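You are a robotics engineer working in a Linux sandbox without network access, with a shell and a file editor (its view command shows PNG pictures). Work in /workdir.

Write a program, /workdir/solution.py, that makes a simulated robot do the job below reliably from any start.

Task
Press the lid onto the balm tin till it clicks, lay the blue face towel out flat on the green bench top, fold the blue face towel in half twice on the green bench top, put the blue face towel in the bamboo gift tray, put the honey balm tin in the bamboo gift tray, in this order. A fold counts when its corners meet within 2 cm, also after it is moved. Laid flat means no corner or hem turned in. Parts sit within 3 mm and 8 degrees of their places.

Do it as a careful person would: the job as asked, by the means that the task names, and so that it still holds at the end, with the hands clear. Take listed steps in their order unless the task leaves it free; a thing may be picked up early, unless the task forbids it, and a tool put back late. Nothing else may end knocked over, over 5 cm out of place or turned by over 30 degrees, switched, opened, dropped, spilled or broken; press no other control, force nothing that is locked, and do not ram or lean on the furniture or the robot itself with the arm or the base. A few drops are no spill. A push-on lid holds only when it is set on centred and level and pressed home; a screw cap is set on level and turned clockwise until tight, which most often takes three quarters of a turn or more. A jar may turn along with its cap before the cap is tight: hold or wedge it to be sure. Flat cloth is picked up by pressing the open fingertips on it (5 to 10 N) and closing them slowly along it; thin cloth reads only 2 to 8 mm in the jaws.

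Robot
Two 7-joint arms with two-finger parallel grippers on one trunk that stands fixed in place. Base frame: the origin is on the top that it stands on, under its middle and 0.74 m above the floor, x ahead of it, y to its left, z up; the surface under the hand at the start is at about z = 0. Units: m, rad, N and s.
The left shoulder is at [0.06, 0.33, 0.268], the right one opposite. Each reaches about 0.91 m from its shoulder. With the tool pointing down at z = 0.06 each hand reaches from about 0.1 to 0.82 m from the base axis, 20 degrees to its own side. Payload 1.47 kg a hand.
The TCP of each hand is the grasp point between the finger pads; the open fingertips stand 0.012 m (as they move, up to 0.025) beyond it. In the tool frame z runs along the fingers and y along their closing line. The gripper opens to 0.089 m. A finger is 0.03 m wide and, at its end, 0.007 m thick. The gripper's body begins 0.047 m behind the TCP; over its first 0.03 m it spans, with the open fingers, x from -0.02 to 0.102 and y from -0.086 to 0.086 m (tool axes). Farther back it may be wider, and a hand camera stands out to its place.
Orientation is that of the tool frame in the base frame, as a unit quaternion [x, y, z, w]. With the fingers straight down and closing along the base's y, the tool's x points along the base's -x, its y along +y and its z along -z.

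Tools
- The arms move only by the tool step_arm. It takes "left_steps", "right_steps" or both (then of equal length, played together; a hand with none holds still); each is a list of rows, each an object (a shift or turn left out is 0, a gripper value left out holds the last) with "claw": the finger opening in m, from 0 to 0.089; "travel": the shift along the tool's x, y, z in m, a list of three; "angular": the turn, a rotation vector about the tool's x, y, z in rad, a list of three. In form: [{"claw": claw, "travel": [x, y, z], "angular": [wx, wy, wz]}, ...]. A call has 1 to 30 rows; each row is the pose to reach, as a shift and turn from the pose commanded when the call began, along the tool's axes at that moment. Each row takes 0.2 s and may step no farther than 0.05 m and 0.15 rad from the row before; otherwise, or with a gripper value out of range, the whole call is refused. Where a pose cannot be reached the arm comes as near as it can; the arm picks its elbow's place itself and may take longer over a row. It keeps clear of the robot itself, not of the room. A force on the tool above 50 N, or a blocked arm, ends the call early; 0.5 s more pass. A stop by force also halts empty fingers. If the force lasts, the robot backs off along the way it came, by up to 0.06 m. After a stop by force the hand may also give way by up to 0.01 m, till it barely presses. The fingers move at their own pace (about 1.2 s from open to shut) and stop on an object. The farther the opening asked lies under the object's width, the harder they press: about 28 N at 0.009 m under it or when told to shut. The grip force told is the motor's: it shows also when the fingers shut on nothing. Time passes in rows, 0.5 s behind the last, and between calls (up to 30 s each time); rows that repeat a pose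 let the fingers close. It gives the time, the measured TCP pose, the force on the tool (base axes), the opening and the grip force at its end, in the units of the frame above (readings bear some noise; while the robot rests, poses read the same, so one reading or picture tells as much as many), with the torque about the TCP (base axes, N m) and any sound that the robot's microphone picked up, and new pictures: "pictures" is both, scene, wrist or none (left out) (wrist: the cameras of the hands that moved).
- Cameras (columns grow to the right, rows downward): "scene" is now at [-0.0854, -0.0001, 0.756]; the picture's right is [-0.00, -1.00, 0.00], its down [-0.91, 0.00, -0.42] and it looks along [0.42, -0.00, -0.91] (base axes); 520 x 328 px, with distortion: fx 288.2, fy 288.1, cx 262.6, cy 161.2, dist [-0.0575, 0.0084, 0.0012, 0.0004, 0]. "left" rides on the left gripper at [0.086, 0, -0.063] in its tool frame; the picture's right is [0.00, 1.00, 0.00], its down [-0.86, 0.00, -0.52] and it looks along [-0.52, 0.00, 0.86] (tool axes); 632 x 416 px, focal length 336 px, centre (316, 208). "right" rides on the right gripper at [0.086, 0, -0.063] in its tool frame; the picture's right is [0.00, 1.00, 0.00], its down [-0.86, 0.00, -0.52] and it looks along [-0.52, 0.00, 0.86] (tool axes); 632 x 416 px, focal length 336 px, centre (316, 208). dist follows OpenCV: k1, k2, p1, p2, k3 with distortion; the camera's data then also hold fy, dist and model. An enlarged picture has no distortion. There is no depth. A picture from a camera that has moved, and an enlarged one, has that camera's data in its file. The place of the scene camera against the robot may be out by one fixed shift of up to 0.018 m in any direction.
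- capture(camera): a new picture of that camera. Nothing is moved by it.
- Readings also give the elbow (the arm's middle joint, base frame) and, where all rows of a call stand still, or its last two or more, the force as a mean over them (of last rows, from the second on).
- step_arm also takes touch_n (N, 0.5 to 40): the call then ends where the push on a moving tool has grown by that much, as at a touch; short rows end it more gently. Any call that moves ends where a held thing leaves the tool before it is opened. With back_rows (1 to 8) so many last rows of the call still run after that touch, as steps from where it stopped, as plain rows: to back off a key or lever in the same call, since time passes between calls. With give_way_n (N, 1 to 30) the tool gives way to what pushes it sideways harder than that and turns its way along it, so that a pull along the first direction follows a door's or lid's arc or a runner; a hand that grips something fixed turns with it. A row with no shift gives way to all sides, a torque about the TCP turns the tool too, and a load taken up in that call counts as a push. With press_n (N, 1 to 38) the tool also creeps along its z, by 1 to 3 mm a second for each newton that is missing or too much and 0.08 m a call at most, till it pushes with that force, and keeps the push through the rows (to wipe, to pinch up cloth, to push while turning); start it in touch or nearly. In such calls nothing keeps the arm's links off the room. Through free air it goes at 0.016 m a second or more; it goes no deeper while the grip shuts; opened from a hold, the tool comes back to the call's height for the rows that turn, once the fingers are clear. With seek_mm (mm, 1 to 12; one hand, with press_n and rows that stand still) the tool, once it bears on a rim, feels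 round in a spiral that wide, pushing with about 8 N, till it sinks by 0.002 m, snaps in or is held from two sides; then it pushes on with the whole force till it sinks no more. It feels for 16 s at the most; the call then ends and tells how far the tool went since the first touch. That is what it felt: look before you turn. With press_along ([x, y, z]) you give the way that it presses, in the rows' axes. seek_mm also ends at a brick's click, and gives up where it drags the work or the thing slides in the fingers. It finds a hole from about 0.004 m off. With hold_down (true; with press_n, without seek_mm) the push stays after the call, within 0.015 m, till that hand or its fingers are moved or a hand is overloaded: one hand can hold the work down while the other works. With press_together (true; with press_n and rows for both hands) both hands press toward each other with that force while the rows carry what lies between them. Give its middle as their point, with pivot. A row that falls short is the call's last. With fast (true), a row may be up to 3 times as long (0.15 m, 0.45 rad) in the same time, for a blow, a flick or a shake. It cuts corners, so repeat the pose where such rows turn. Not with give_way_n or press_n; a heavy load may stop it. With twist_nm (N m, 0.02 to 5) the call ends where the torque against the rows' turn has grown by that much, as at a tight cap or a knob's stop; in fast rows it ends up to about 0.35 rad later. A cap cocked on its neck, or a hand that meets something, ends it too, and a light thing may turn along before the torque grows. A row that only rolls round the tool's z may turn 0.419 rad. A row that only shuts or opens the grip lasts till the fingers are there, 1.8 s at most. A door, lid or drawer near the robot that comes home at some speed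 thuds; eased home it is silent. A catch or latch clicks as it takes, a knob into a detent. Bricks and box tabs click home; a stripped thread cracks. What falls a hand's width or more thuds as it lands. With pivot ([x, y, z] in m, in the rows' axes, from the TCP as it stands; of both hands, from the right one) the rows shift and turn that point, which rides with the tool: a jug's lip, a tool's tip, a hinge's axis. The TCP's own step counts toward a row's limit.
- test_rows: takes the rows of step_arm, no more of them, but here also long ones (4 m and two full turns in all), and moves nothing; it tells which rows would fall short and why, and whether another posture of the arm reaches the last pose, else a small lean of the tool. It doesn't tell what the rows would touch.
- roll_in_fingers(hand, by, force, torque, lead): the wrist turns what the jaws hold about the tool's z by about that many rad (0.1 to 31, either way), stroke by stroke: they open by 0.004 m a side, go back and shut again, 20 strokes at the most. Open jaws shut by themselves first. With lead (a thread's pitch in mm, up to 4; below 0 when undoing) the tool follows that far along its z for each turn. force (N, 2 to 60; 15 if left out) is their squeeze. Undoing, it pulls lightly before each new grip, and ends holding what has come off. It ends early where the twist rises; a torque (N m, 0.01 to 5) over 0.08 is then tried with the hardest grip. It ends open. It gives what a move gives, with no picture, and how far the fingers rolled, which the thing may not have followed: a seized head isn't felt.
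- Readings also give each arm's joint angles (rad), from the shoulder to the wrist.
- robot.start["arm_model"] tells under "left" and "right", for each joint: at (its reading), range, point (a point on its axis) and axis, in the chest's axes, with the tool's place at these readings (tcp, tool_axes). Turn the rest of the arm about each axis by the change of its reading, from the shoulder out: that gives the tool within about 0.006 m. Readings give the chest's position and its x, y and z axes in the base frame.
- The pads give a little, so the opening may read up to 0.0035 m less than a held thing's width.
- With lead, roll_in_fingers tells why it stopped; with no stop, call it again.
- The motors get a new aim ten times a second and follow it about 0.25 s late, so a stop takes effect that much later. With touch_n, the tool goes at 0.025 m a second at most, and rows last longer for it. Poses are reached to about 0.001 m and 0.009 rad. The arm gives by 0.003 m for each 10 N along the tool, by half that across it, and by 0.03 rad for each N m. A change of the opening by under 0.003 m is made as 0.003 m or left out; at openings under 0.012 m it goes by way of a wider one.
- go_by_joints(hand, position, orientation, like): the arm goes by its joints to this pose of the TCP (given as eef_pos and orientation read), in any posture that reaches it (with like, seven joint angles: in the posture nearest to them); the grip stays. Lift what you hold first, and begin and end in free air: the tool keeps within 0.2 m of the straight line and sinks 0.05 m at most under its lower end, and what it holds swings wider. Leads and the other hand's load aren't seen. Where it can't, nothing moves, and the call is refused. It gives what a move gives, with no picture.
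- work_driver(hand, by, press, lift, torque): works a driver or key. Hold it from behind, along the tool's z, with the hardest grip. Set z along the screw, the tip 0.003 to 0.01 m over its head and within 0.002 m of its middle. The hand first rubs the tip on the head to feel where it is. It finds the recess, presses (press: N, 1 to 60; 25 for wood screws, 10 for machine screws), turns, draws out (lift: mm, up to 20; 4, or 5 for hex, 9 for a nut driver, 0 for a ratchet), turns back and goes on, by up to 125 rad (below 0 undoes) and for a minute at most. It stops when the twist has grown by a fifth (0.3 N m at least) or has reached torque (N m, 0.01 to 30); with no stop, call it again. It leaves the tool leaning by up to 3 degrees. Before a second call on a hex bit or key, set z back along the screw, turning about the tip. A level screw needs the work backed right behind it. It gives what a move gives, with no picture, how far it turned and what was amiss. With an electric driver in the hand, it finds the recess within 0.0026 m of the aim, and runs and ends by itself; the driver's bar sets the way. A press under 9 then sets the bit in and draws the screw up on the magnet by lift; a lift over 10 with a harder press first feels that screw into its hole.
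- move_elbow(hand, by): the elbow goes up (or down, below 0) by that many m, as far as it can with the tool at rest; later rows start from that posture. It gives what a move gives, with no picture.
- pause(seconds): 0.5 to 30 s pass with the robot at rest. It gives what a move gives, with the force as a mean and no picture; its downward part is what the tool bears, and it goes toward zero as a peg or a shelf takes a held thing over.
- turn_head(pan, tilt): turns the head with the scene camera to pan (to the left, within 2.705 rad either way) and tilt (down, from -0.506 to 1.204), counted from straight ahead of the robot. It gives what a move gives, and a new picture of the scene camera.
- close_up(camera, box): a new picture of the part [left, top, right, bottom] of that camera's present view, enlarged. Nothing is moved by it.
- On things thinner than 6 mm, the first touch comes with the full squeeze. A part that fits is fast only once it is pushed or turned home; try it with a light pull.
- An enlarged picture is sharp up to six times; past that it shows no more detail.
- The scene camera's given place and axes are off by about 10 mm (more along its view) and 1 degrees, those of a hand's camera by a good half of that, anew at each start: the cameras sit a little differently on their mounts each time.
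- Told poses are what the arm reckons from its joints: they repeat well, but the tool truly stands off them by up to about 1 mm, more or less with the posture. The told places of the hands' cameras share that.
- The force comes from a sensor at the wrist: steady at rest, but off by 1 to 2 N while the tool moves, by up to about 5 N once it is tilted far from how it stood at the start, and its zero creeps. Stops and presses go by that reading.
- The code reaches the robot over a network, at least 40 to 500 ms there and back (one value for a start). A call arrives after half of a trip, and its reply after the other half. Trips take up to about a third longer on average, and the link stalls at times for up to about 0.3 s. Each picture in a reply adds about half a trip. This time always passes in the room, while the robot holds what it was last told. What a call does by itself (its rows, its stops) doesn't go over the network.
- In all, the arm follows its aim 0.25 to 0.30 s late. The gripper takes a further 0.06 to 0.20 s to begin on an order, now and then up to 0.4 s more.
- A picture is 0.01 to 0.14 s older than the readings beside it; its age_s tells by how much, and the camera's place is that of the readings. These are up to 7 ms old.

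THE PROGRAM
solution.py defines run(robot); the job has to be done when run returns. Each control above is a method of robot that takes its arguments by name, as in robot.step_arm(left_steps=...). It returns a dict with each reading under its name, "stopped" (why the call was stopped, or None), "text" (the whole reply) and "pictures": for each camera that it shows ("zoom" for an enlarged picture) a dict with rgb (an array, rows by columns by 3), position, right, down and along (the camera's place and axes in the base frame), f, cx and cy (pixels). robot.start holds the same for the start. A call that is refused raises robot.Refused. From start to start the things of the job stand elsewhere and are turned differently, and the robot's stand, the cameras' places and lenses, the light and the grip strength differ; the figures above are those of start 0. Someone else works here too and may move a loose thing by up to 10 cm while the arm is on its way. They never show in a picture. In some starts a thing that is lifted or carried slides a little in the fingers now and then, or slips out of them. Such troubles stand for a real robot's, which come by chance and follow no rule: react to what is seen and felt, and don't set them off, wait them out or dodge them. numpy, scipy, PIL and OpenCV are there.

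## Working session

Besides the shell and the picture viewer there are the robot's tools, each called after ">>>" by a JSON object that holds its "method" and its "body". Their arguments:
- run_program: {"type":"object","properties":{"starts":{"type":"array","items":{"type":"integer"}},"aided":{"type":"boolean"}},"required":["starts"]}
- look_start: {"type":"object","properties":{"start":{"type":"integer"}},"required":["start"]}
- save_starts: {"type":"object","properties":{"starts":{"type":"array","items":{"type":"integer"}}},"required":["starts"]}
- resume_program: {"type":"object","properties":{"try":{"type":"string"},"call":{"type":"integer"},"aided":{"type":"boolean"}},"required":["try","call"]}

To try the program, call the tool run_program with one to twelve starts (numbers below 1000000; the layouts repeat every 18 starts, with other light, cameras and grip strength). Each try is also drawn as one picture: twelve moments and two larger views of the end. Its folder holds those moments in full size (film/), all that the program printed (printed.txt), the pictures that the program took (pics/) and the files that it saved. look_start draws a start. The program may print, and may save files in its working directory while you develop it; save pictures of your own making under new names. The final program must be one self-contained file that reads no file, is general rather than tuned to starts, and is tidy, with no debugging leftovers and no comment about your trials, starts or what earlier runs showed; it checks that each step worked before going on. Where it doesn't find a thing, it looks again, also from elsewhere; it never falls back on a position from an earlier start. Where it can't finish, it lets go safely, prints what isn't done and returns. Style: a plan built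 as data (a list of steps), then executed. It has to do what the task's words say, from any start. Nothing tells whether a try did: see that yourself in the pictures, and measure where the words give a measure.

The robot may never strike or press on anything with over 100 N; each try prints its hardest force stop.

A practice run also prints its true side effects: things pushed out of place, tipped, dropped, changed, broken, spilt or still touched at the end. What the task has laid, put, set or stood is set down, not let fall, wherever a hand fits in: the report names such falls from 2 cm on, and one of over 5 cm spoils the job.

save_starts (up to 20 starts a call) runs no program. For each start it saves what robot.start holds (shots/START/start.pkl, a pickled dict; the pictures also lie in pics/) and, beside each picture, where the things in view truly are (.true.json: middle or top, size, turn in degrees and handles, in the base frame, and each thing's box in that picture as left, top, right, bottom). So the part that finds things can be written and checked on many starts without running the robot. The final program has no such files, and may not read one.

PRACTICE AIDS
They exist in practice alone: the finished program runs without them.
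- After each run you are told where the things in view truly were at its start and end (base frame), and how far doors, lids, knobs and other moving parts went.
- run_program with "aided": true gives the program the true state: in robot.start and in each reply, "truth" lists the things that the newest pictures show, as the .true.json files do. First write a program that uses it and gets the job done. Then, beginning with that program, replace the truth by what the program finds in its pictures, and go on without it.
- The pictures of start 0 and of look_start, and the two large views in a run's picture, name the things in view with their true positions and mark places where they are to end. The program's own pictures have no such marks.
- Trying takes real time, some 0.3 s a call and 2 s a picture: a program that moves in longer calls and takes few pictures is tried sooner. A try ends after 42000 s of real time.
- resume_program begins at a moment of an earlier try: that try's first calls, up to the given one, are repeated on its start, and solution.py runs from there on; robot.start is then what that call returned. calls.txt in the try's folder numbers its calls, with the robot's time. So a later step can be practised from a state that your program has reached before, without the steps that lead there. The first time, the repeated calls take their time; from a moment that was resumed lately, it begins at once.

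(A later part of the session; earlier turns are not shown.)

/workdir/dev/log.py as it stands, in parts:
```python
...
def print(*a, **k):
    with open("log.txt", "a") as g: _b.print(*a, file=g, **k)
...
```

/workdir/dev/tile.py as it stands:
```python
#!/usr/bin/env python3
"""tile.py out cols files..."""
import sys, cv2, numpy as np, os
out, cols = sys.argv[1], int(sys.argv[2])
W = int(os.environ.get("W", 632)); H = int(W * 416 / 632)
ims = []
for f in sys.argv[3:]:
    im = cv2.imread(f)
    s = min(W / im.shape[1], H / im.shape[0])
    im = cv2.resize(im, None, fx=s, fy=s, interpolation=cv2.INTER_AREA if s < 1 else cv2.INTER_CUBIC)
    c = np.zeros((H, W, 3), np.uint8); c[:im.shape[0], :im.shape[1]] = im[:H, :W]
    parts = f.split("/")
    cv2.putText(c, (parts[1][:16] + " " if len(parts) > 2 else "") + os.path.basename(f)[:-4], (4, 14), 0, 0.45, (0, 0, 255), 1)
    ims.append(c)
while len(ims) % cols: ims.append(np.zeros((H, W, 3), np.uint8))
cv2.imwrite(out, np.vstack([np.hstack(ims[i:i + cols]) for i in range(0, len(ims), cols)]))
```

>>> {"method": "run_program", "body": {"starts": [414,415,416,417,418,419,420,421,422,423,424,425]}}

```text
start 414: the program ran to its end; ended at 531 s after 232 calls; force stops 0; side effects: none; picture: runs/068_start414/film.png
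truly, at the start (base frame, m): balm tin lid middle [0.208, 0.346, 0.013], turned -105.0 degrees; blue face towel middle [0.337, -0.326, 0.02], its own corners [[0.337, -0.219, 0.017], [0.42, -0.267, 0.003], [0.398, -0.281, 0.028], [0.184, -0.374, 0.004]], 27% lying open; green bench top top [0.314, 0.005, 0.0], turned -90.0 degrees; bamboo gift tray inside top [0.465, 0.284, 0.005], turned -8.0 degrees; honey balm tin middle [0.287, 0.231, 0.022], turned 96.0 degrees; bamboo gift tray middle [0.465, 0.284, 0.014], turned -8.0 degrees; balm board middle [0.257, 0.3, 0.005], turned -90.0 degrees
truly, at the end (base frame, m): balm tin lid middle [0.486, 0.406, 0.027], turned -76.0 degrees; blue face towel middle [0.467, 0.261, 0.019], its own corners [[0.528, 0.153, 0.015], [0.532, 0.165, 0.008], [0.53, 0.161, 0.028], [0.535, 0.163, 0.021]], 25% lying open; green bench top top [0.314, 0.005, 0.0], turned -90.0 degrees; bamboo gift tray inside top [0.465, 0.284, 0.005], turned -8.0 degrees; honey balm tin middle [0.486, 0.406, 0.018], turned 166.0 degrees; balm board middle [0.258, 0.307, 0.005], turned -91.0 degrees; bamboo gift tray middle [0.465, 0.284, 0.014], turned -8.0 degrees
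find the bench's edges and the tray
stand the tin on the bench
set the lid on the tin
press the lid till it clicks
set the tin out of the towel's way
lay the towel out flat
lay the towel out flat
lay the towel out flat
lay the towel out flat
lay the towel out flat
fold the towel in half
fold the towel in half again
put the towel in the tray
put the tin in the tray
take the hands clear
The job is done.

start 415: the program ran to its end; ended at 361 s after 169 calls; force stops 0; side effects: none; picture: runs/068_start415/film.png
truly, at the start (base frame, m): balm tin lid middle [0.097, 0.176, 0.006], turned -11.0 degrees; blue face towel middle [0.435, -0.24, 0.02], its own corners [[0.42, -0.137, 0.019], [0.509, -0.172, 0.003], [0.487, -0.183, 0.029], [0.297, -0.32, 0.003]], 26% lying open; green bench top top [0.315, 0.005, 0.0], turned -90.0 degrees; bamboo gift tray inside top [0.475, 0.335, 0.005], turned -9.0 degrees; honey balm tin middle [0.286, 0.235, 0.022], turned 45.0 degrees; bamboo gift tray middle [0.475, 0.335, 0.014], turned -9.0 degrees; balm board middle [0.257, 0.3, 0.005], turned -90.0 degrees
truly, at the end (base frame, m): balm tin lid middle [0.495, 0.45, 0.027], turned 174.0 degrees; blue face towel middle [0.47, 0.308, 0.018], its own corners [[0.54, 0.209, 0.033], [0.535, 0.205, 0.021], [0.535, 0.208, 0.015], [0.536, 0.21, 0.009]], 25% lying open; green bench top top [0.315, 0.005, 0.0], turned -90.0 degrees; bamboo gift tray inside top [0.475, 0.335, 0.005], turned -9.0 degrees; honey balm tin middle [0.495, 0.45, 0.018], turned -178.0 degrees; bamboo gift tray middle [0.475, 0.335, 0.014], turned -9.0 degrees; balm board middle [0.257, 0.3, 0.005], turned -90.0 degrees
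find the bench's edges and the tray
stand the tin on the bench
set the lid on the tin
press the lid till it clicks
set the tin out of the towel's way
lay the towel out flat
lay the towel out flat
fold the towel in half
fold the towel in half again
put the towel in the tray
put the tin in the tray
take the hands clear
The job is done.

start 416: the program ran to its end; ended at 499 s after 233 calls; force stops 0; side effects: none; picture: runs/068_start416/film.png
truly, at the start (base frame, m): balm tin lid middle [0.195, 0.453, 0.006], turned -119.0 degrees; blue face towel middle [0.338, -0.289, 0.02], its own corners [[0.335, -0.178, 0.015], [0.415, -0.23, 0.003], [0.403, -0.247, 0.022], [0.181, -0.332, 0.004]], 27% lying open; green bench top top [0.315, 0.005, 0.0], turned -90.0 degrees; bamboo gift tray inside top [0.459, 0.331, 0.005], turned -6.0 degrees; honey balm tin middle [0.235, 0.341, 0.022], turned -33.0 degrees
truly, at the end (base frame, m): balm tin lid middle [0.478, 0.453, 0.027], turned -24.0 degrees; blue face towel middle [0.464, 0.312, 0.019], its own corners [[0.535, 0.218, 0.008], [0.532, 0.209, 0.018], [0.532, 0.214, 0.023], [0.533, 0.217, 0.036]], 25% lying open; green bench top top [0.315, 0.005, 0.0], turned -90.0 degrees; bamboo gift tray inside top [0.459, 0.331, 0.005], turned -6.0 degrees; honey balm tin middle [0.478, 0.453, 0.018], turned 21.0 degrees; bamboo gift tray middle [0.459, 0.331, 0.014], turned -6.0 degrees; balm board middle [0.257, 0.3, 0.005], turned -90.0 degrees
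find the bench's edges and the tray
stand the tin on the bench
set the lid on the tin
press the lid till it clicks
set the tin out of the towel's way
lay the towel out flat
lay the towel out flat
lay the towel out flat
lay the towel out flat
lay the towel out flat
fold the towel in half
fold the towel in half again
put the towel in the tray
put the tin in the tray
take the hands clear
The job is done.

start 417: the program ran to its end; ended at 403 s after 220 calls; force stops 0; side effects: none; picture: runs/068_start417/film.png
truly, at the start (base frame, m): balm tin lid middle [0.151, 0.538, 0.006], turned -61.0 degrees; blue face towel middle [0.414, -0.185, 0.02], its own corners [[0.368, -0.078, 0.007], [0.47, -0.101, 0.003], [0.469, -0.121, 0.003], [0.298, -0.256, 0.003]], 28% lying open; green bench top top [0.315, 0.105, 0.0], turned -90.0 degrees; bamboo gift tray inside top [0.464, 0.383, 0.005], turned 6.0 degrees; honey balm tin middle [0.227, 0.342, 0.022], turned -132.0 degrees; balm board middle [0.257, 0.4, 0.005], turned -90.0 degrees
truly, at the end (base frame, m): balm tin lid middle [0.452, 0.5, 0.027], turned -38.0 degrees; blue face towel middle [0.473, 0.361, 0.018], its own corners [[0.553, 0.274, 0.033], [0.558, 0.273, 0.022], [0.557, 0.274, 0.015], [0.558, 0.282, 0.01]], 25% lying open; green bench top top [0.315, 0.105, 0.0], turned -90.0 degrees; bamboo gift tray inside top [0.464, 0.383, 0.005], turned 6.0 degrees; honey balm tin middle [0.452, 0.5, 0.018], turned -5.0 degrees; balm board middle [0.257, 0.4, 0.005], turned -90.0 degrees; bamboo gift tray middle [0.464, 0.383, 0.014], turned 6.0 degrees
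find the bench's edges and the tray
stand the tin on the bench
set the lid on the tin
press the lid till it clicks
set the tin out of the towel's way
lay the towel out flat
lay the towel out flat
fold the towel in half
fold the towel in half again
put the towel in the tray
put the tin in the tray
take the hands clear
The job is done.

start 418: the program ran to its end; ended at 440 s after 223 calls; force stops 0; side effects: none; picture: runs/068_start418/film.png
truly, at the start (base frame, m): balm tin lid middle [0.255, 0.294, 0.012], turned 72.0 degrees; blue face towel middle [0.386, -0.237, 0.02], its own corners [[0.382, -0.125, 0.013], [0.464, -0.176, 0.003], [0.451, -0.198, 0.027], [0.234, -0.271, 0.003]], 27% lying open; green bench top top [0.314, 0.105, 0.0], turned -90.0 degrees; bamboo gift tray inside top [0.474, 0.399, 0.005], turned -8.0 degrees; honey balm tin middle [0.19, 0.369, 0.021], turned 156.0 degrees; balm board middle [0.241, 0.38, 0.005], turned -98.0 degrees; bamboo gift tray middle [0.474, 0.399, 0.014], turned -8.0 degrees
truly, at the end (base frame, m): balm tin lid middle [0.492, 0.519, 0.027], turned -153.0 degrees; blue face towel middle [0.473, 0.377, 0.019], its own corners [[0.539, 0.28, 0.019], [0.532, 0.282, 0.032], [0.535, 0.272, 0.009], [0.531, 0.269, 0.014]], 25% lying open; green bench top top [0.314, 0.105, 0.0], turned -90.0 degrees; bamboo gift tray inside top [0.474, 0.399, 0.005], turned -8.0 degrees; honey balm tin middle [0.492, 0.519, 0.018], turned -142.0 degrees; bamboo gift tray middle [0.474, 0.399, 0.014], turned -8.0 degrees; balm board middle [0.242, 0.381, 0.005], turned -98.0 degrees
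find the bench's edges and the tray
stand the tin on the bench
set the lid on the tin
press the lid till it clicks
set the tin out of the towel's way
lay the towel out flat
lay the towel out flat
lay the towel out flat
fold the towel in half
fold the towel in half again
  trouble: the towel's corner is not where it showed
put the towel in the tray
put the tin in the tray
take the hands clear
The job is done.

start 419: the program ran to its end; ended at 642 s after 299 calls; force stops 0; side effects: none; picture: runs/068_start419/film.png
truly, at the start (base frame, m): balm tin lid middle [0.23, 0.472, 0.014], turned -87.0 degrees; blue face towel middle [0.325, -0.163, 0.02], its own corners [[0.272, -0.07, 0.012], [0.372, -0.077, 0.003], [0.352, -0.094, 0.022], [0.222, -0.278, 0.003]], 26% lying open; green bench top top [0.315, 0.105, 0.0], turned -90.0 degrees; bamboo gift tray inside top [0.457, 0.433, 0.005], turned 4.0 degrees; honey balm tin middle [0.293, 0.352, 0.022], turned 100.0 degrees
truly, at the end (base frame, m): balm tin lid middle [0.465, 0.558, 0.027], turned 145.0 degrees; blue face towel middle [0.463, 0.409, 0.018], its own corners [[0.552, 0.325, 0.021], [0.548, 0.323, 0.031], [0.549, 0.329, 0.008], [0.549, 0.326, 0.015]], 25% lying open; green bench top top [0.315, 0.105, 0.0], turned -90.0 degrees; bamboo gift tray inside top [0.457, 0.433, 0.005], turned 4.0 degrees; honey balm tin middle [0.465, 0.558, 0.018], turned 160.0 degrees; bamboo gift tray middle [0.457, 0.433, 0.014], turned 4.0 degrees; balm board middle [0.26, 0.403, 0.005], turned -88.0 degrees
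find the bench's edges and the tray
stand the tin on the bench
set the lid on the tin
  trouble: stopped in row 6 (left hand): the held thing left the tool; the commanded pose is now the measured one
stand the tin on the bench
set the lid on the tin
press the lid till it clicks
set the tin out of the towel's way
lay the towel out flat
lay the towel out flat
lay the towel out flat
fold the towel in half
fold the towel in half again
put the towel in the tray
put the tin in the tray
  trouble: the left hand holds neither tin nor lid
take the hands clear
The job is done.

start 420: the program ran to its end; ended at 489 s after 261 calls; force stops 0; side effects: none; picture: runs/068_start420/film.png
truly, at the start (base frame, m): balm tin lid middle [0.065, 0.177, 0.006], turned -65.0 degrees; blue face towel middle [0.399, -0.428, 0.021], its own corners [[0.403, -0.318, 0.02], [0.484, -0.372, 0.003], [0.468, -0.394, 0.016], [0.244, -0.464, 0.003]], 27% lying open; green bench top top [0.315, -0.195, 0.0], turned -90.0 degrees; bamboo gift tray inside top [0.475, 0.096, 0.005], turned -4.0 degrees; honey balm tin middle [0.29, -0.011, 0.021], turned -138.0 degrees; bamboo gift tray middle [0.475, 0.096, 0.014], turned -4.0 degrees; balm board middle [0.241, 0.071, 0.005], turned -78.0 degrees
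truly, at the end (base frame, m): balm tin lid middle [0.487, 0.221, 0.027], turned -76.0 degrees; blue face towel middle [0.477, 0.074, 0.018], its own corners [[0.55, -0.024, 0.021], [0.544, -0.025, 0.03], [0.543, -0.021, 0.009], [0.545, -0.024, 0.015]], 25% lying open; green bench top top [0.315, -0.195, 0.0], turned -90.0 degrees; bamboo gift tray inside top [0.475, 0.096, 0.005], turned -4.0 degrees; honey balm tin middle [0.487, 0.221, 0.018], turned -155.0 degrees
find the bench's edges and the tray
stand the tin on the bench
set the lid on the tin
press the lid till it clicks
set the tin out of the towel's way
lay the towel out flat
lay the towel out flat
lay the towel out flat
fold the towel in half
fold the towel in half again
put the towel in the tray
put the tin in the tray
take the hands clear
The job is done.

start 421: the program ran to its end; ended at 412 s after 187 calls; force stops 0; side effects: none; picture: runs/068_start421/film.png
truly, at the start (base frame, m): balm tin lid middle [0.168, 0.187, 0.006], turned -87.0 degrees; blue face towel middle [0.432, -0.245, 0.022], its own corners [[0.398, -0.141, 0.003], [0.491, -0.169, 0.003], [0.466, -0.198, 0.025], [0.316, -0.304, 0.003]], 26% lying open; green bench top top [0.314, 0.005, 0.0], turned -90.0 degrees; bamboo gift tray inside top [0.445, 0.305, 0.005], turned -2.0 degrees; honey balm tin middle [0.224, 0.378, 0.022], turned 24.0 degrees; bamboo gift tray middle [0.445, 0.305, 0.014], turned -2.0 degrees; balm board middle [0.257, 0.3, 0.005], turned -90.0 degrees
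truly, at the end (base frame, m): balm tin lid middle [0.449, 0.422, 0.027], turned 62.0 degrees; blue face towel middle [0.444, 0.277, 0.019], its own corners [[0.523, 0.185, 0.021], [0.518, 0.187, 0.03], [0.519, 0.186, 0.009], [0.519, 0.184, 0.015]], 24% lying open; green bench top top [0.314, 0.005, 0.0], turned -90.0 degrees; bamboo gift tray inside top [0.445, 0.305, 0.005], turned -2.0 degrees; honey balm tin middle [0.449, 0.422, 0.018], turned 129.0 degrees; bamboo gift tray middle [0.445, 0.305, 0.014], turned -2.0 degrees; balm board middle [0.257, 0.3, 0.005], turned -90.0 degrees
find the bench's edges and the tray
stand the tin on the bench
set the lid on the tin
press the lid till it clicks
set the tin out of the towel's way
lay the towel out flat
lay the towel out flat
lay the towel out flat
fold the towel in half
fold the towel in half again
put the towel in the tray
put the tin in the tray
take the hands clear
The job is done.

start 422: the program ran to its end; ended at 522 s after 254 calls; force stops 0; side effects: none; picture: runs/068_start422/film.png
truly, at the start (base frame, m): balm tin lid middle [-0.006, 0.209, 0.006], turned 130.0 degrees; blue face towel middle [0.296, -0.32, 0.021], its own corners [[0.267, -0.212, 0.003], [0.364, -0.243, 0.003], [0.333, -0.261, 0.011], [0.166, -0.358, 0.014]], 26% lying open; green bench top top [0.215, -0.095, 0.0], turned -90.0 degrees; bamboo gift tray inside top [0.373, 0.223, 0.005], turned -2.0 degrees; honey balm tin middle [0.194, 0.184, 0.022], turned -73.0 degrees; bamboo gift tray middle [0.373, 0.223, 0.014], turned -2.0 degrees; balm board middle [0.157, 0.2, 0.005], turned -90.0 degrees
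truly, at the end (base frame, m): balm tin lid middle [0.378, 0.338, 0.027], turned 6.0 degrees; blue face towel middle [0.374, 0.193, 0.019], its own corners [[0.445, 0.103, 0.021], [0.439, 0.102, 0.033], [0.437, 0.081, 0.01], [0.439, 0.099, 0.016]], 25% lying open; green bench top top [0.215, -0.095, 0.0], turned -90.0 degrees; bamboo gift tray inside top [0.373, 0.223, 0.005], turned -2.0 degrees; honey balm tin middle [0.378, 0.338, 0.018], turned 93.0 degrees; bamboo gift tray middle [0.373, 0.223, 0.014], turned -2.0 degrees; balm board middle [0.157, 0.2, 0.005], turned -90.0 degrees
find the bench's edges and the tray
stand the tin on the bench
  trouble: the left hand holds neither tin nor lid
stand the tin on the bench
set the lid on the tin
  trouble: the left hand holds neither tin nor lid
set the lid on the tin
  trouble: stopped in row 4 (left hand): the held thing left the tool; the commanded pose is now the measured one
set the lid on the tin
press the lid till it clicks
set the tin out of the towel's way
lay the towel out flat
lay the towel out flat
lay the towel out flat
fold the towel in half
fold the towel in half again
put the towel in the tray
put the tin in the tray
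take the hands clear
The job is done.

start 423: the program ran to its end; ended at 409 s after 169 calls; force stops 0; side effects: none; picture: runs/068_start423/film.png
truly, at the start (base frame, m): balm tin lid middle [0.227, 0.445, 0.006], turned 51.0 degrees; blue face towel middle [0.317, -0.307, 0.021], its own corners [[0.266, -0.216, 0.025], [0.366, -0.219, 0.003], [0.339, -0.244, 0.011], [0.2, -0.409, 0.004]], 27% lying open; green bench top top [0.314, 0.005, 0.0], turned -90.0 degrees; bamboo gift tray inside top [0.447, 0.288, 0.005], turned -5.0 degrees; honey balm tin middle [0.188, 0.271, 0.022], turned 55.0 degrees; bamboo gift tray middle [0.447, 0.288, 0.014], turned -5.0 degrees; balm board middle [0.229, 0.293, 0.005], turned -101.0 degrees
truly, at the end (base frame, m): balm tin lid middle [0.463, 0.416, 0.027], turned 82.0 degrees; blue face towel middle [0.449, 0.272, 0.018], its own corners [[0.524, 0.18, 0.033], [0.525, 0.176, 0.022], [0.521, 0.176, 0.015], [0.523, 0.18, 0.009]], 25% lying open; green bench top top [0.314, 0.005, 0.0], turned -90.0 degrees; bamboo gift tray inside top [0.447, 0.288, 0.005], turned -5.0 degrees; honey balm tin middle [0.463, 0.416, 0.018], turned 139.0 degrees; bamboo gift tray middle [0.447, 0.288, 0.014], turned -5.0 degrees; balm board middle [0.228, 0.291, 0.005], turned -101.0 degrees
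find the bench's edges and the tray
stand the tin on the bench
set the lid on the tin
press the lid till it clicks
set the tin out of the towel's way
lay the towel out flat
lay the towel out flat
fold the towel in half
fold the towel in half again
put the towel in the tray
put the tin in the tray
take the hands clear
The job is done.

start 424: the program ran to its end; ended at 420 s after 208 calls; force stops 1, the hardest at 50 N; side effects: none; picture: runs/068_start424/film.png
truly, at the start (base frame, m): balm tin lid middle [0.165, 0.496, 0.006], turned 64.0 degrees; blue face towel middle [0.418, -0.145, 0.021], its own corners [[0.37, -0.051, 0.015], [0.466, -0.057, 0.003], [0.456, -0.074, 0.013], [0.312, -0.262, 0.003]], 26% lying open; green bench top top [0.314, 0.105, 0.0], turned -90.0 degrees; bamboo gift tray inside top [0.457, 0.434, 0.005], turned -1.0 degrees; honey balm tin middle [0.298, 0.31, 0.021], turned 8.0 degrees
truly, at the end (base frame, m): balm tin lid middle [0.457, 0.553, 0.027], turned 82.0 degrees; blue face towel middle [0.457, 0.405, 0.018], its own corners [[0.539, 0.319, 0.032], [0.533, 0.312, 0.021], [0.537, 0.316, 0.016], [0.538, 0.318, 0.009]], 26% lying open; green bench top top [0.314, 0.105, 0.0], turned -90.0 degrees; bamboo gift tray inside top [0.457, 0.434, 0.005], turned -1.0 degrees; honey balm tin middle [0.457, 0.553, 0.018], turned 172.0 degrees; bamboo gift tray middle [0.457, 0.434, 0.014], turned -1.0 degrees; balm board middle [0.233, 0.403, 0.005], turned -81.0 degrees
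find the bench's edges and the tray
stand the tin on the bench
  trouble: stopped in row 13 (left hand): the force on the tool passed its limit at 50 N (the readings are from after the stop); the commanded pose is now the measured one
stand the tin on the bench
set the lid on the tin
press the lid till it clicks
set the tin out of the towel's way
lay the towel out flat
lay the towel out flat
fold the towel in half
fold the towel in half again
put the towel in the tray
put the tin in the tray
take the hands clear
The job is done.

start 425: the program ran to its end; ended at 407 s after 184 calls; force stops 0; side effects: none; picture: runs/068_start425/film.png
truly, at the start (base frame, m): balm tin lid middle [0.2, 0.346, 0.012], turned -168.0 degrees; blue face towel middle [0.423, -0.347, 0.021], its own corners [[0.429, -0.239, 0.017], [0.511, -0.291, 0.003], [0.494, -0.311, 0.015], [0.277, -0.379, 0.003]], 26% lying open; green bench top top [0.314, 0.005, 0.0], turned -90.0 degrees; bamboo gift tray inside top [0.476, 0.315, 0.005], turned -9.0 degrees; honey balm tin middle [0.252, 0.222, 0.022], turned -105.0 degrees; bamboo gift tray middle [0.476, 0.315, 0.014], turned -9.0 degrees; balm board middle [0.257, 0.3, 0.005], turned -90.0 degrees
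truly, at the end (base frame, m): balm tin lid middle [0.493, 0.436, 0.027], turned -95.0 degrees; blue face towel middle [0.472, 0.296, 0.018], its own corners [[0.54, 0.193, 0.021], [0.534, 0.192, 0.032], [0.538, 0.201, 0.009], [0.539, 0.196, 0.015]], 25% lying open; green bench top top [0.314, 0.005, 0.0], turned -90.0 degrees; bamboo gift tray inside top [0.476, 0.315, 0.005], turned -9.0 degrees; honey balm tin middle [0.493, 0.436, 0.018], turned -44.0 degrees; bamboo gift tray middle [0.476, 0.315, 0.014], turned -9.0 degrees; balm board middle [0.257, 0.3, 0.005], turned -90.0 degrees
find the bench's edges and the tray
stand the tin on the bench
set the lid on the tin
press the lid till it clicks
set the tin out of the towel's way
lay the towel out flat
lay the towel out flat
lay the towel out flat
fold the towel in half
fold the towel in half again
put the towel in the tray
put the tin in the tray
take the hands clear
The job is done.
```

```bash
cd /workdir && cp solution.py v/solution_068.py
ls runs/068_start422 runs/068_start422/pics | head -80; cat runs/068_start422/calls.txt | cut -c1-150 | tail -70
```

```text
runs/068_start422:
calls.txt
film
film.png
pics
printed.txt
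solution.py

runs/068_start422/pics:
000_left.json
000_left.png
000_right.json
000_right.png
000_scene.json
000_scene.png
009_right.json
009_right.png
013_left.json
013_left.png
016_left.json
016_left.png
018_left.json
018_left.png
021_left.json
021_left.png
023_left.json
023_left.png
037_left.json
037_left.png
040_left.json
040_left.png
059_left.json
059_left.png
063_left.json
063_left.png
072_left.json
072_left.png
074_left.json
074_left.png
079_left.json
079_left.png
083_left.json
083_left.png
095_left.json
095_left.png
097_left.json
097_left.png
099_left.json
099_left.png
102_left.json
102_left.png
104_left.json
104_left.png
125_left.json
125_left.png
128_left.json
128_left.png
137_left.json
137_left.png
139_left.json
139_left.png
148_left.json
148_left.png
152_right.json
152_right.png
154_right.json
154_right.png
168_left.json
168_left.png
174_left.json
174_left.png
176_left.json
176_left.png
192_right.json
192_right.png
194_left.json
194_left.png
195_right.json
195_right.png
214_right.json
185 376.8 s step_arm
186 378.3 s step_arm
187 382.8 s step_arm
188 384.0 s step_arm
189 385.2 s step_arm
190 389.9 s step_arm
191 393.5 s step_arm
192 393.6 s capture
193 399.5 s step_arm
194 399.6 s capture
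195 399.8 s capture
196 401.5 s step_arm
197 403.8 s step_arm
198 405.6 s step_arm
199 407.6 s step_arm
200 411.3 s step_arm
201 411.4 s capture
202 411.6 s capture
203 413.2 s step_arm
204 414.4 s step_arm
205 415.6 s step_arm
206 420.2 s step_arm
207 425.1 s step_arm
208 425.2 s capture
209 429.8 s step_arm
210 429.9 s capture
211 431.6 s step_arm
212 433.7 s step_arm
213 436.1 s step_arm
214 437.5 s step_arm
215 442.8 s step_arm
216 442.9 s capture
217 444.8 s step_arm
218 446.0 s step_arm
219 447.2 s step_arm
220 450.8 s step_arm
221 450.9 s capture
222 453.3 s step_arm
223 455.9 s step_arm
224 456.2 s capture
225 458.7 s step_arm
226 461.2 s step_arm
227 461.2 s capture
228 463.0 s step_arm
229 465.0 s step_arm
230 468.6 s step_arm
231 470.2 s step_arm
232 476.9 s step_arm
233 478.1 s step_arm
234 479.3 s step_arm
235 480.5 s step_arm
236 484.0 s step_arm
237 485.4 s step_arm
238 490.2 s step_arm
239 492.7 s step_arm
240 492.8 s capture
241 495.3 s step_arm
242 495.4 s capture
243 499.2 s step_arm
244 499.3 s capture
245 500.7 s step_arm
246 502.7 s step_arm
247 504.1 s step_arm
248 510.2 s step_arm
249 512.6 s step_arm
250 514.4 s step_arm
251 515.6 s step_arm
252 519.6 s step_arm
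253 519.8 s capture
254 522.2 s step_arm
```

View /workdir/runs/068_start422/film.png

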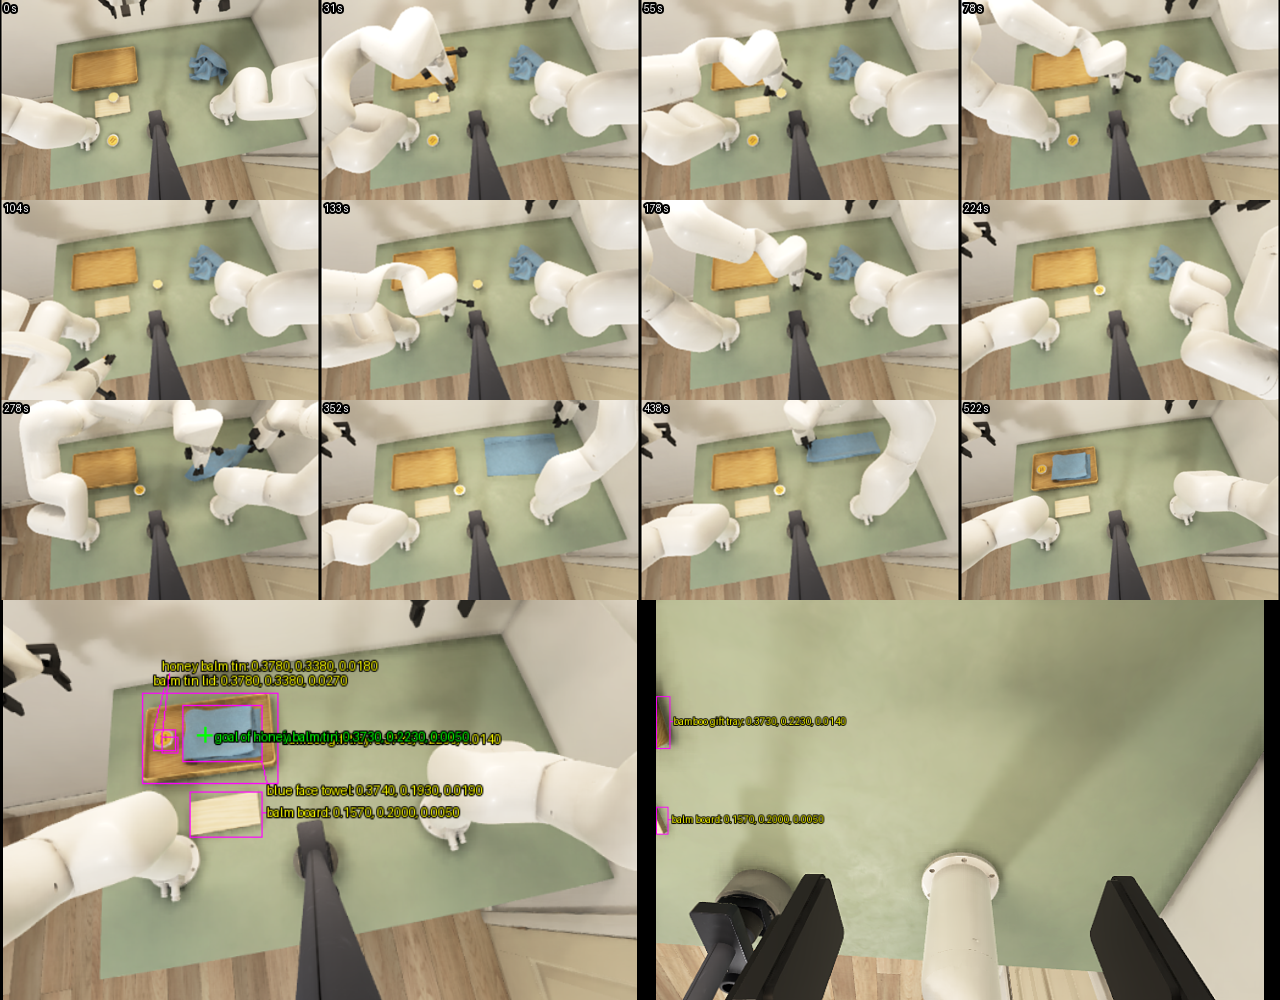

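```bash
cd /workdir && ls runs/068_start422/pics/*.png | tail -14; W=632 python3 dev/tile.py v/a.png 2 $(ls runs/068_start422/pics/*.png | tail -10 | head -6)
```

```text
runs/068_start422/pics/233_left.png
runs/068_start422/pics/234_right.png
runs/068_start422/pics/240_left.png
runs/068_start422/pics/241_right.png
runs/068_start422/pics/248_right.png
runs/068_start422/pics/250_right.png
runs/068_start422/pics/257_right.png
runs/068_start422/pics/262_right.png
runs/068_start422/pics/265_left.png
runs/068_start422/pics/269_right.png
runs/068_start422/pics/283_left.png
runs/068_start422/pics/285_left.png
runs/068_start422/pics/287_left.png
runs/068_start422/pics/297_left.png
```

View /workdir/v/a.png

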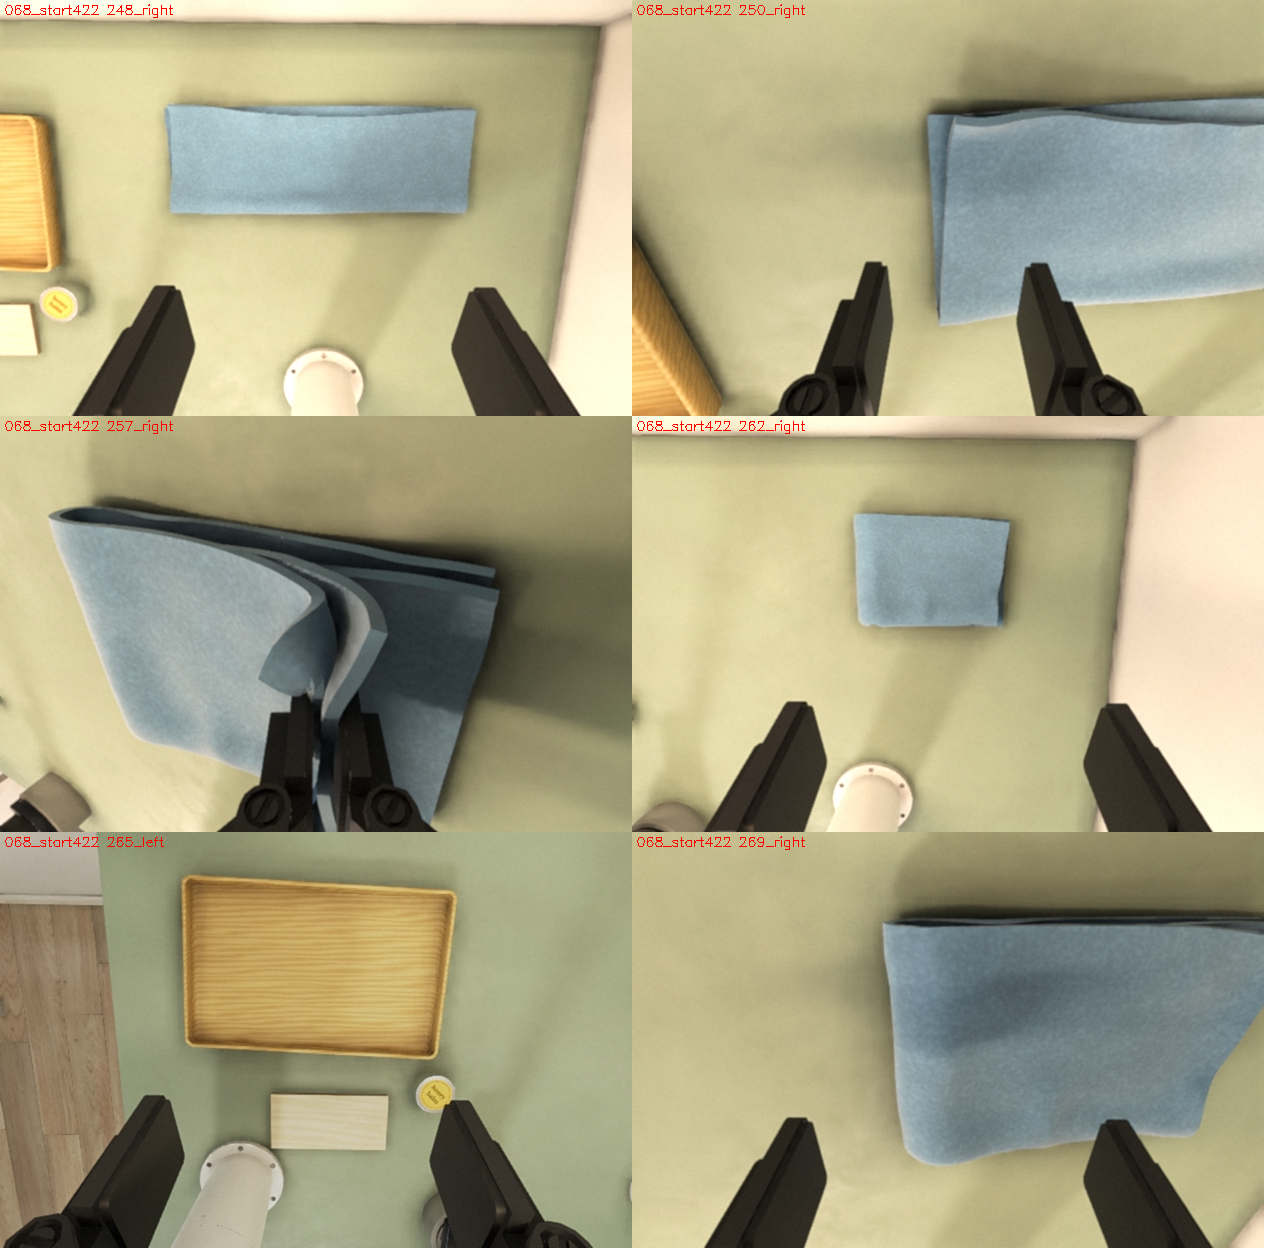

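```bash
cd /workdir && ls runs/068_start422/film; python3 - <<'EOF'
from PIL import Image
a=Image.open('runs/068_start422/pics/283_left.png'); b=Image.open('runs/068_start422/pics/297_left.png')
print(a.size)
im=Image.new('RGB',(1264,832))
im.paste(a.crop((160,20,476,228)).resize((1264,832),Image.LANCZOS),(0,0))
im.save('v/a.png')
EOF
grep -n "" runs/068_start422/calls.txt | sed -n 218,242p | head -3; head -5 runs/068_start422/calls.txt
```

```text
00_0s.png
01_31s.png
02_55s.png
03_78s.png
04_104s.png
05_133s.png
06_178s.png
07_224s.png
08_278s.png
09_352s.png
10_438s.png
11_522s.png
(632, 416)
218:218 446.0 s step_arm
219:219 447.2 s step_arm
220:220 450.8 s step_arm
1 1.1 s go_by_joints
2 2.2 s go_by_joints
3 3.3 s go_by_joints
4 4.5 s go_by_joints
5 11.1 s step_arm
```

View /workdir/v/a.png

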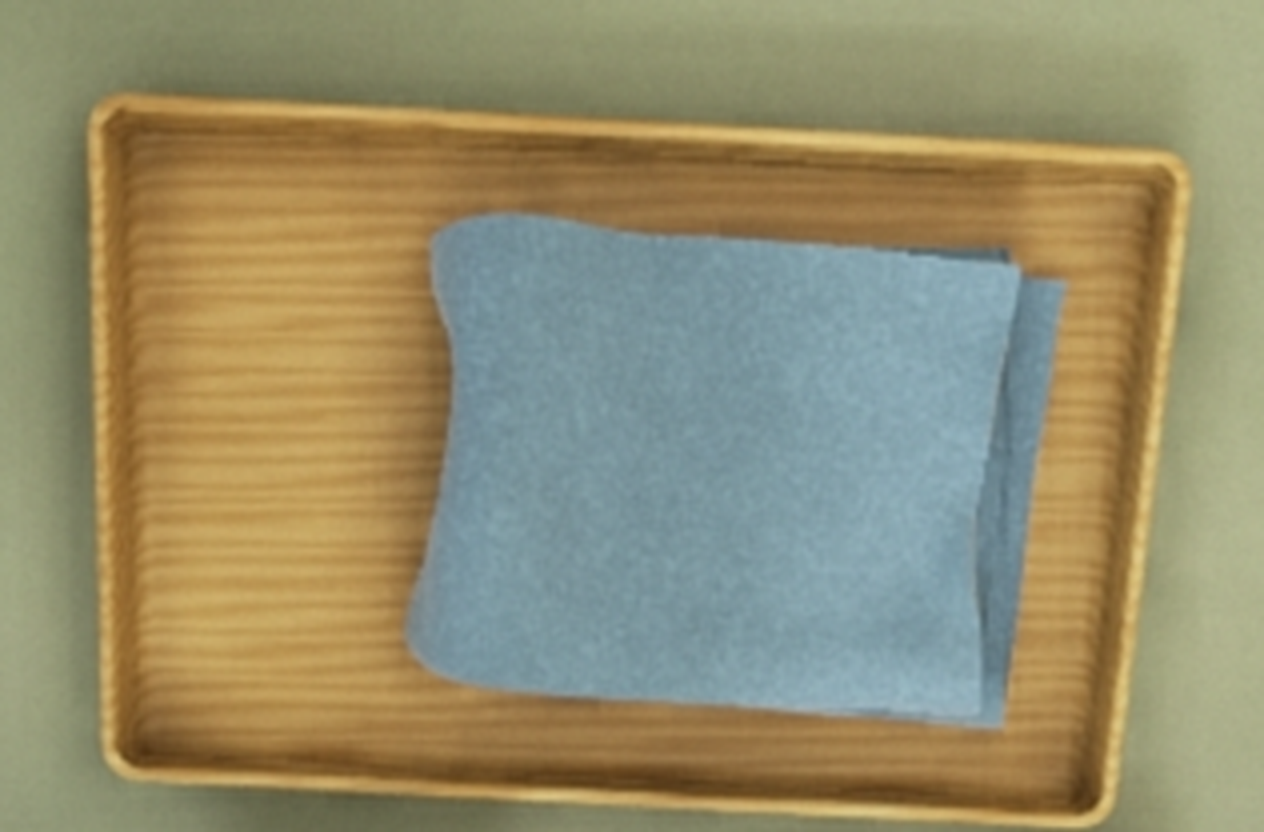

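```bash
cd /workdir && cat dev/build.sh; echo ----; cat dev/full_run.py; echo ----; ls dev; echo; cat dev/harness.py 2>/dev/null | head -90
```

```text
#!/bin/bash
# usage: dev/build.sh <<EOF def run... ; builds an experiment
cat /workdir/src/[a-z]_*.py /workdir/dev/log.py /workdir/dev/hooks.py - > /workdir/solution.py
python3 -m py_compile /workdir/solution.py
----
SNAP = False
hook(Towel, "ease_off", before=lambda w, h: snap("arrived", w, [h]))
def run(robot):
    r, plan, b, t, w = wire(robot)
    for k, v in next_job().items():
        globals()[k].update(v)
    plan = [s._replace(tries=min(s.tries, 12 if "flat" in s.name else 4 if "tin" in s.name else 3 if s.name.endswith("half") else 2)) for s in plan]
    finish(execute(plan, r))
----
at.py
bite.py
brief.sh
build.sh
corners.py
data.py
ed.py
exp_head.py
fold2.py
fold2_run.py
folds.py
folds2.py
folds_run.py
full_run.py
hems.py
hooks.py
kin.py
lay_run.py
lib0.py
lib1.py
lid_run.py
log.py
mock.py
mock_trace.py
pack_run.py
packs.py
pat_run.py
queue.txt
rounds.py
slips.py
st.py
steps.sh
t1.py
t_93.py
t_apart.py
t_arm.py
t_colour.py
t_dev.py
t_dog.py
t_fing.py
t_foldsight.py
t_fore.py
t_level.py
t_load.py
t_m.py
t_mask.py
t_null.py
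t_packed.py
t_post.py
t_q4.py
t_replay.py
t_side.py
t_sight.py
t_sing.py
t_step.py
t_tips.py
t_trail.py
tile.py
tin_run.py
towel_run.py
```

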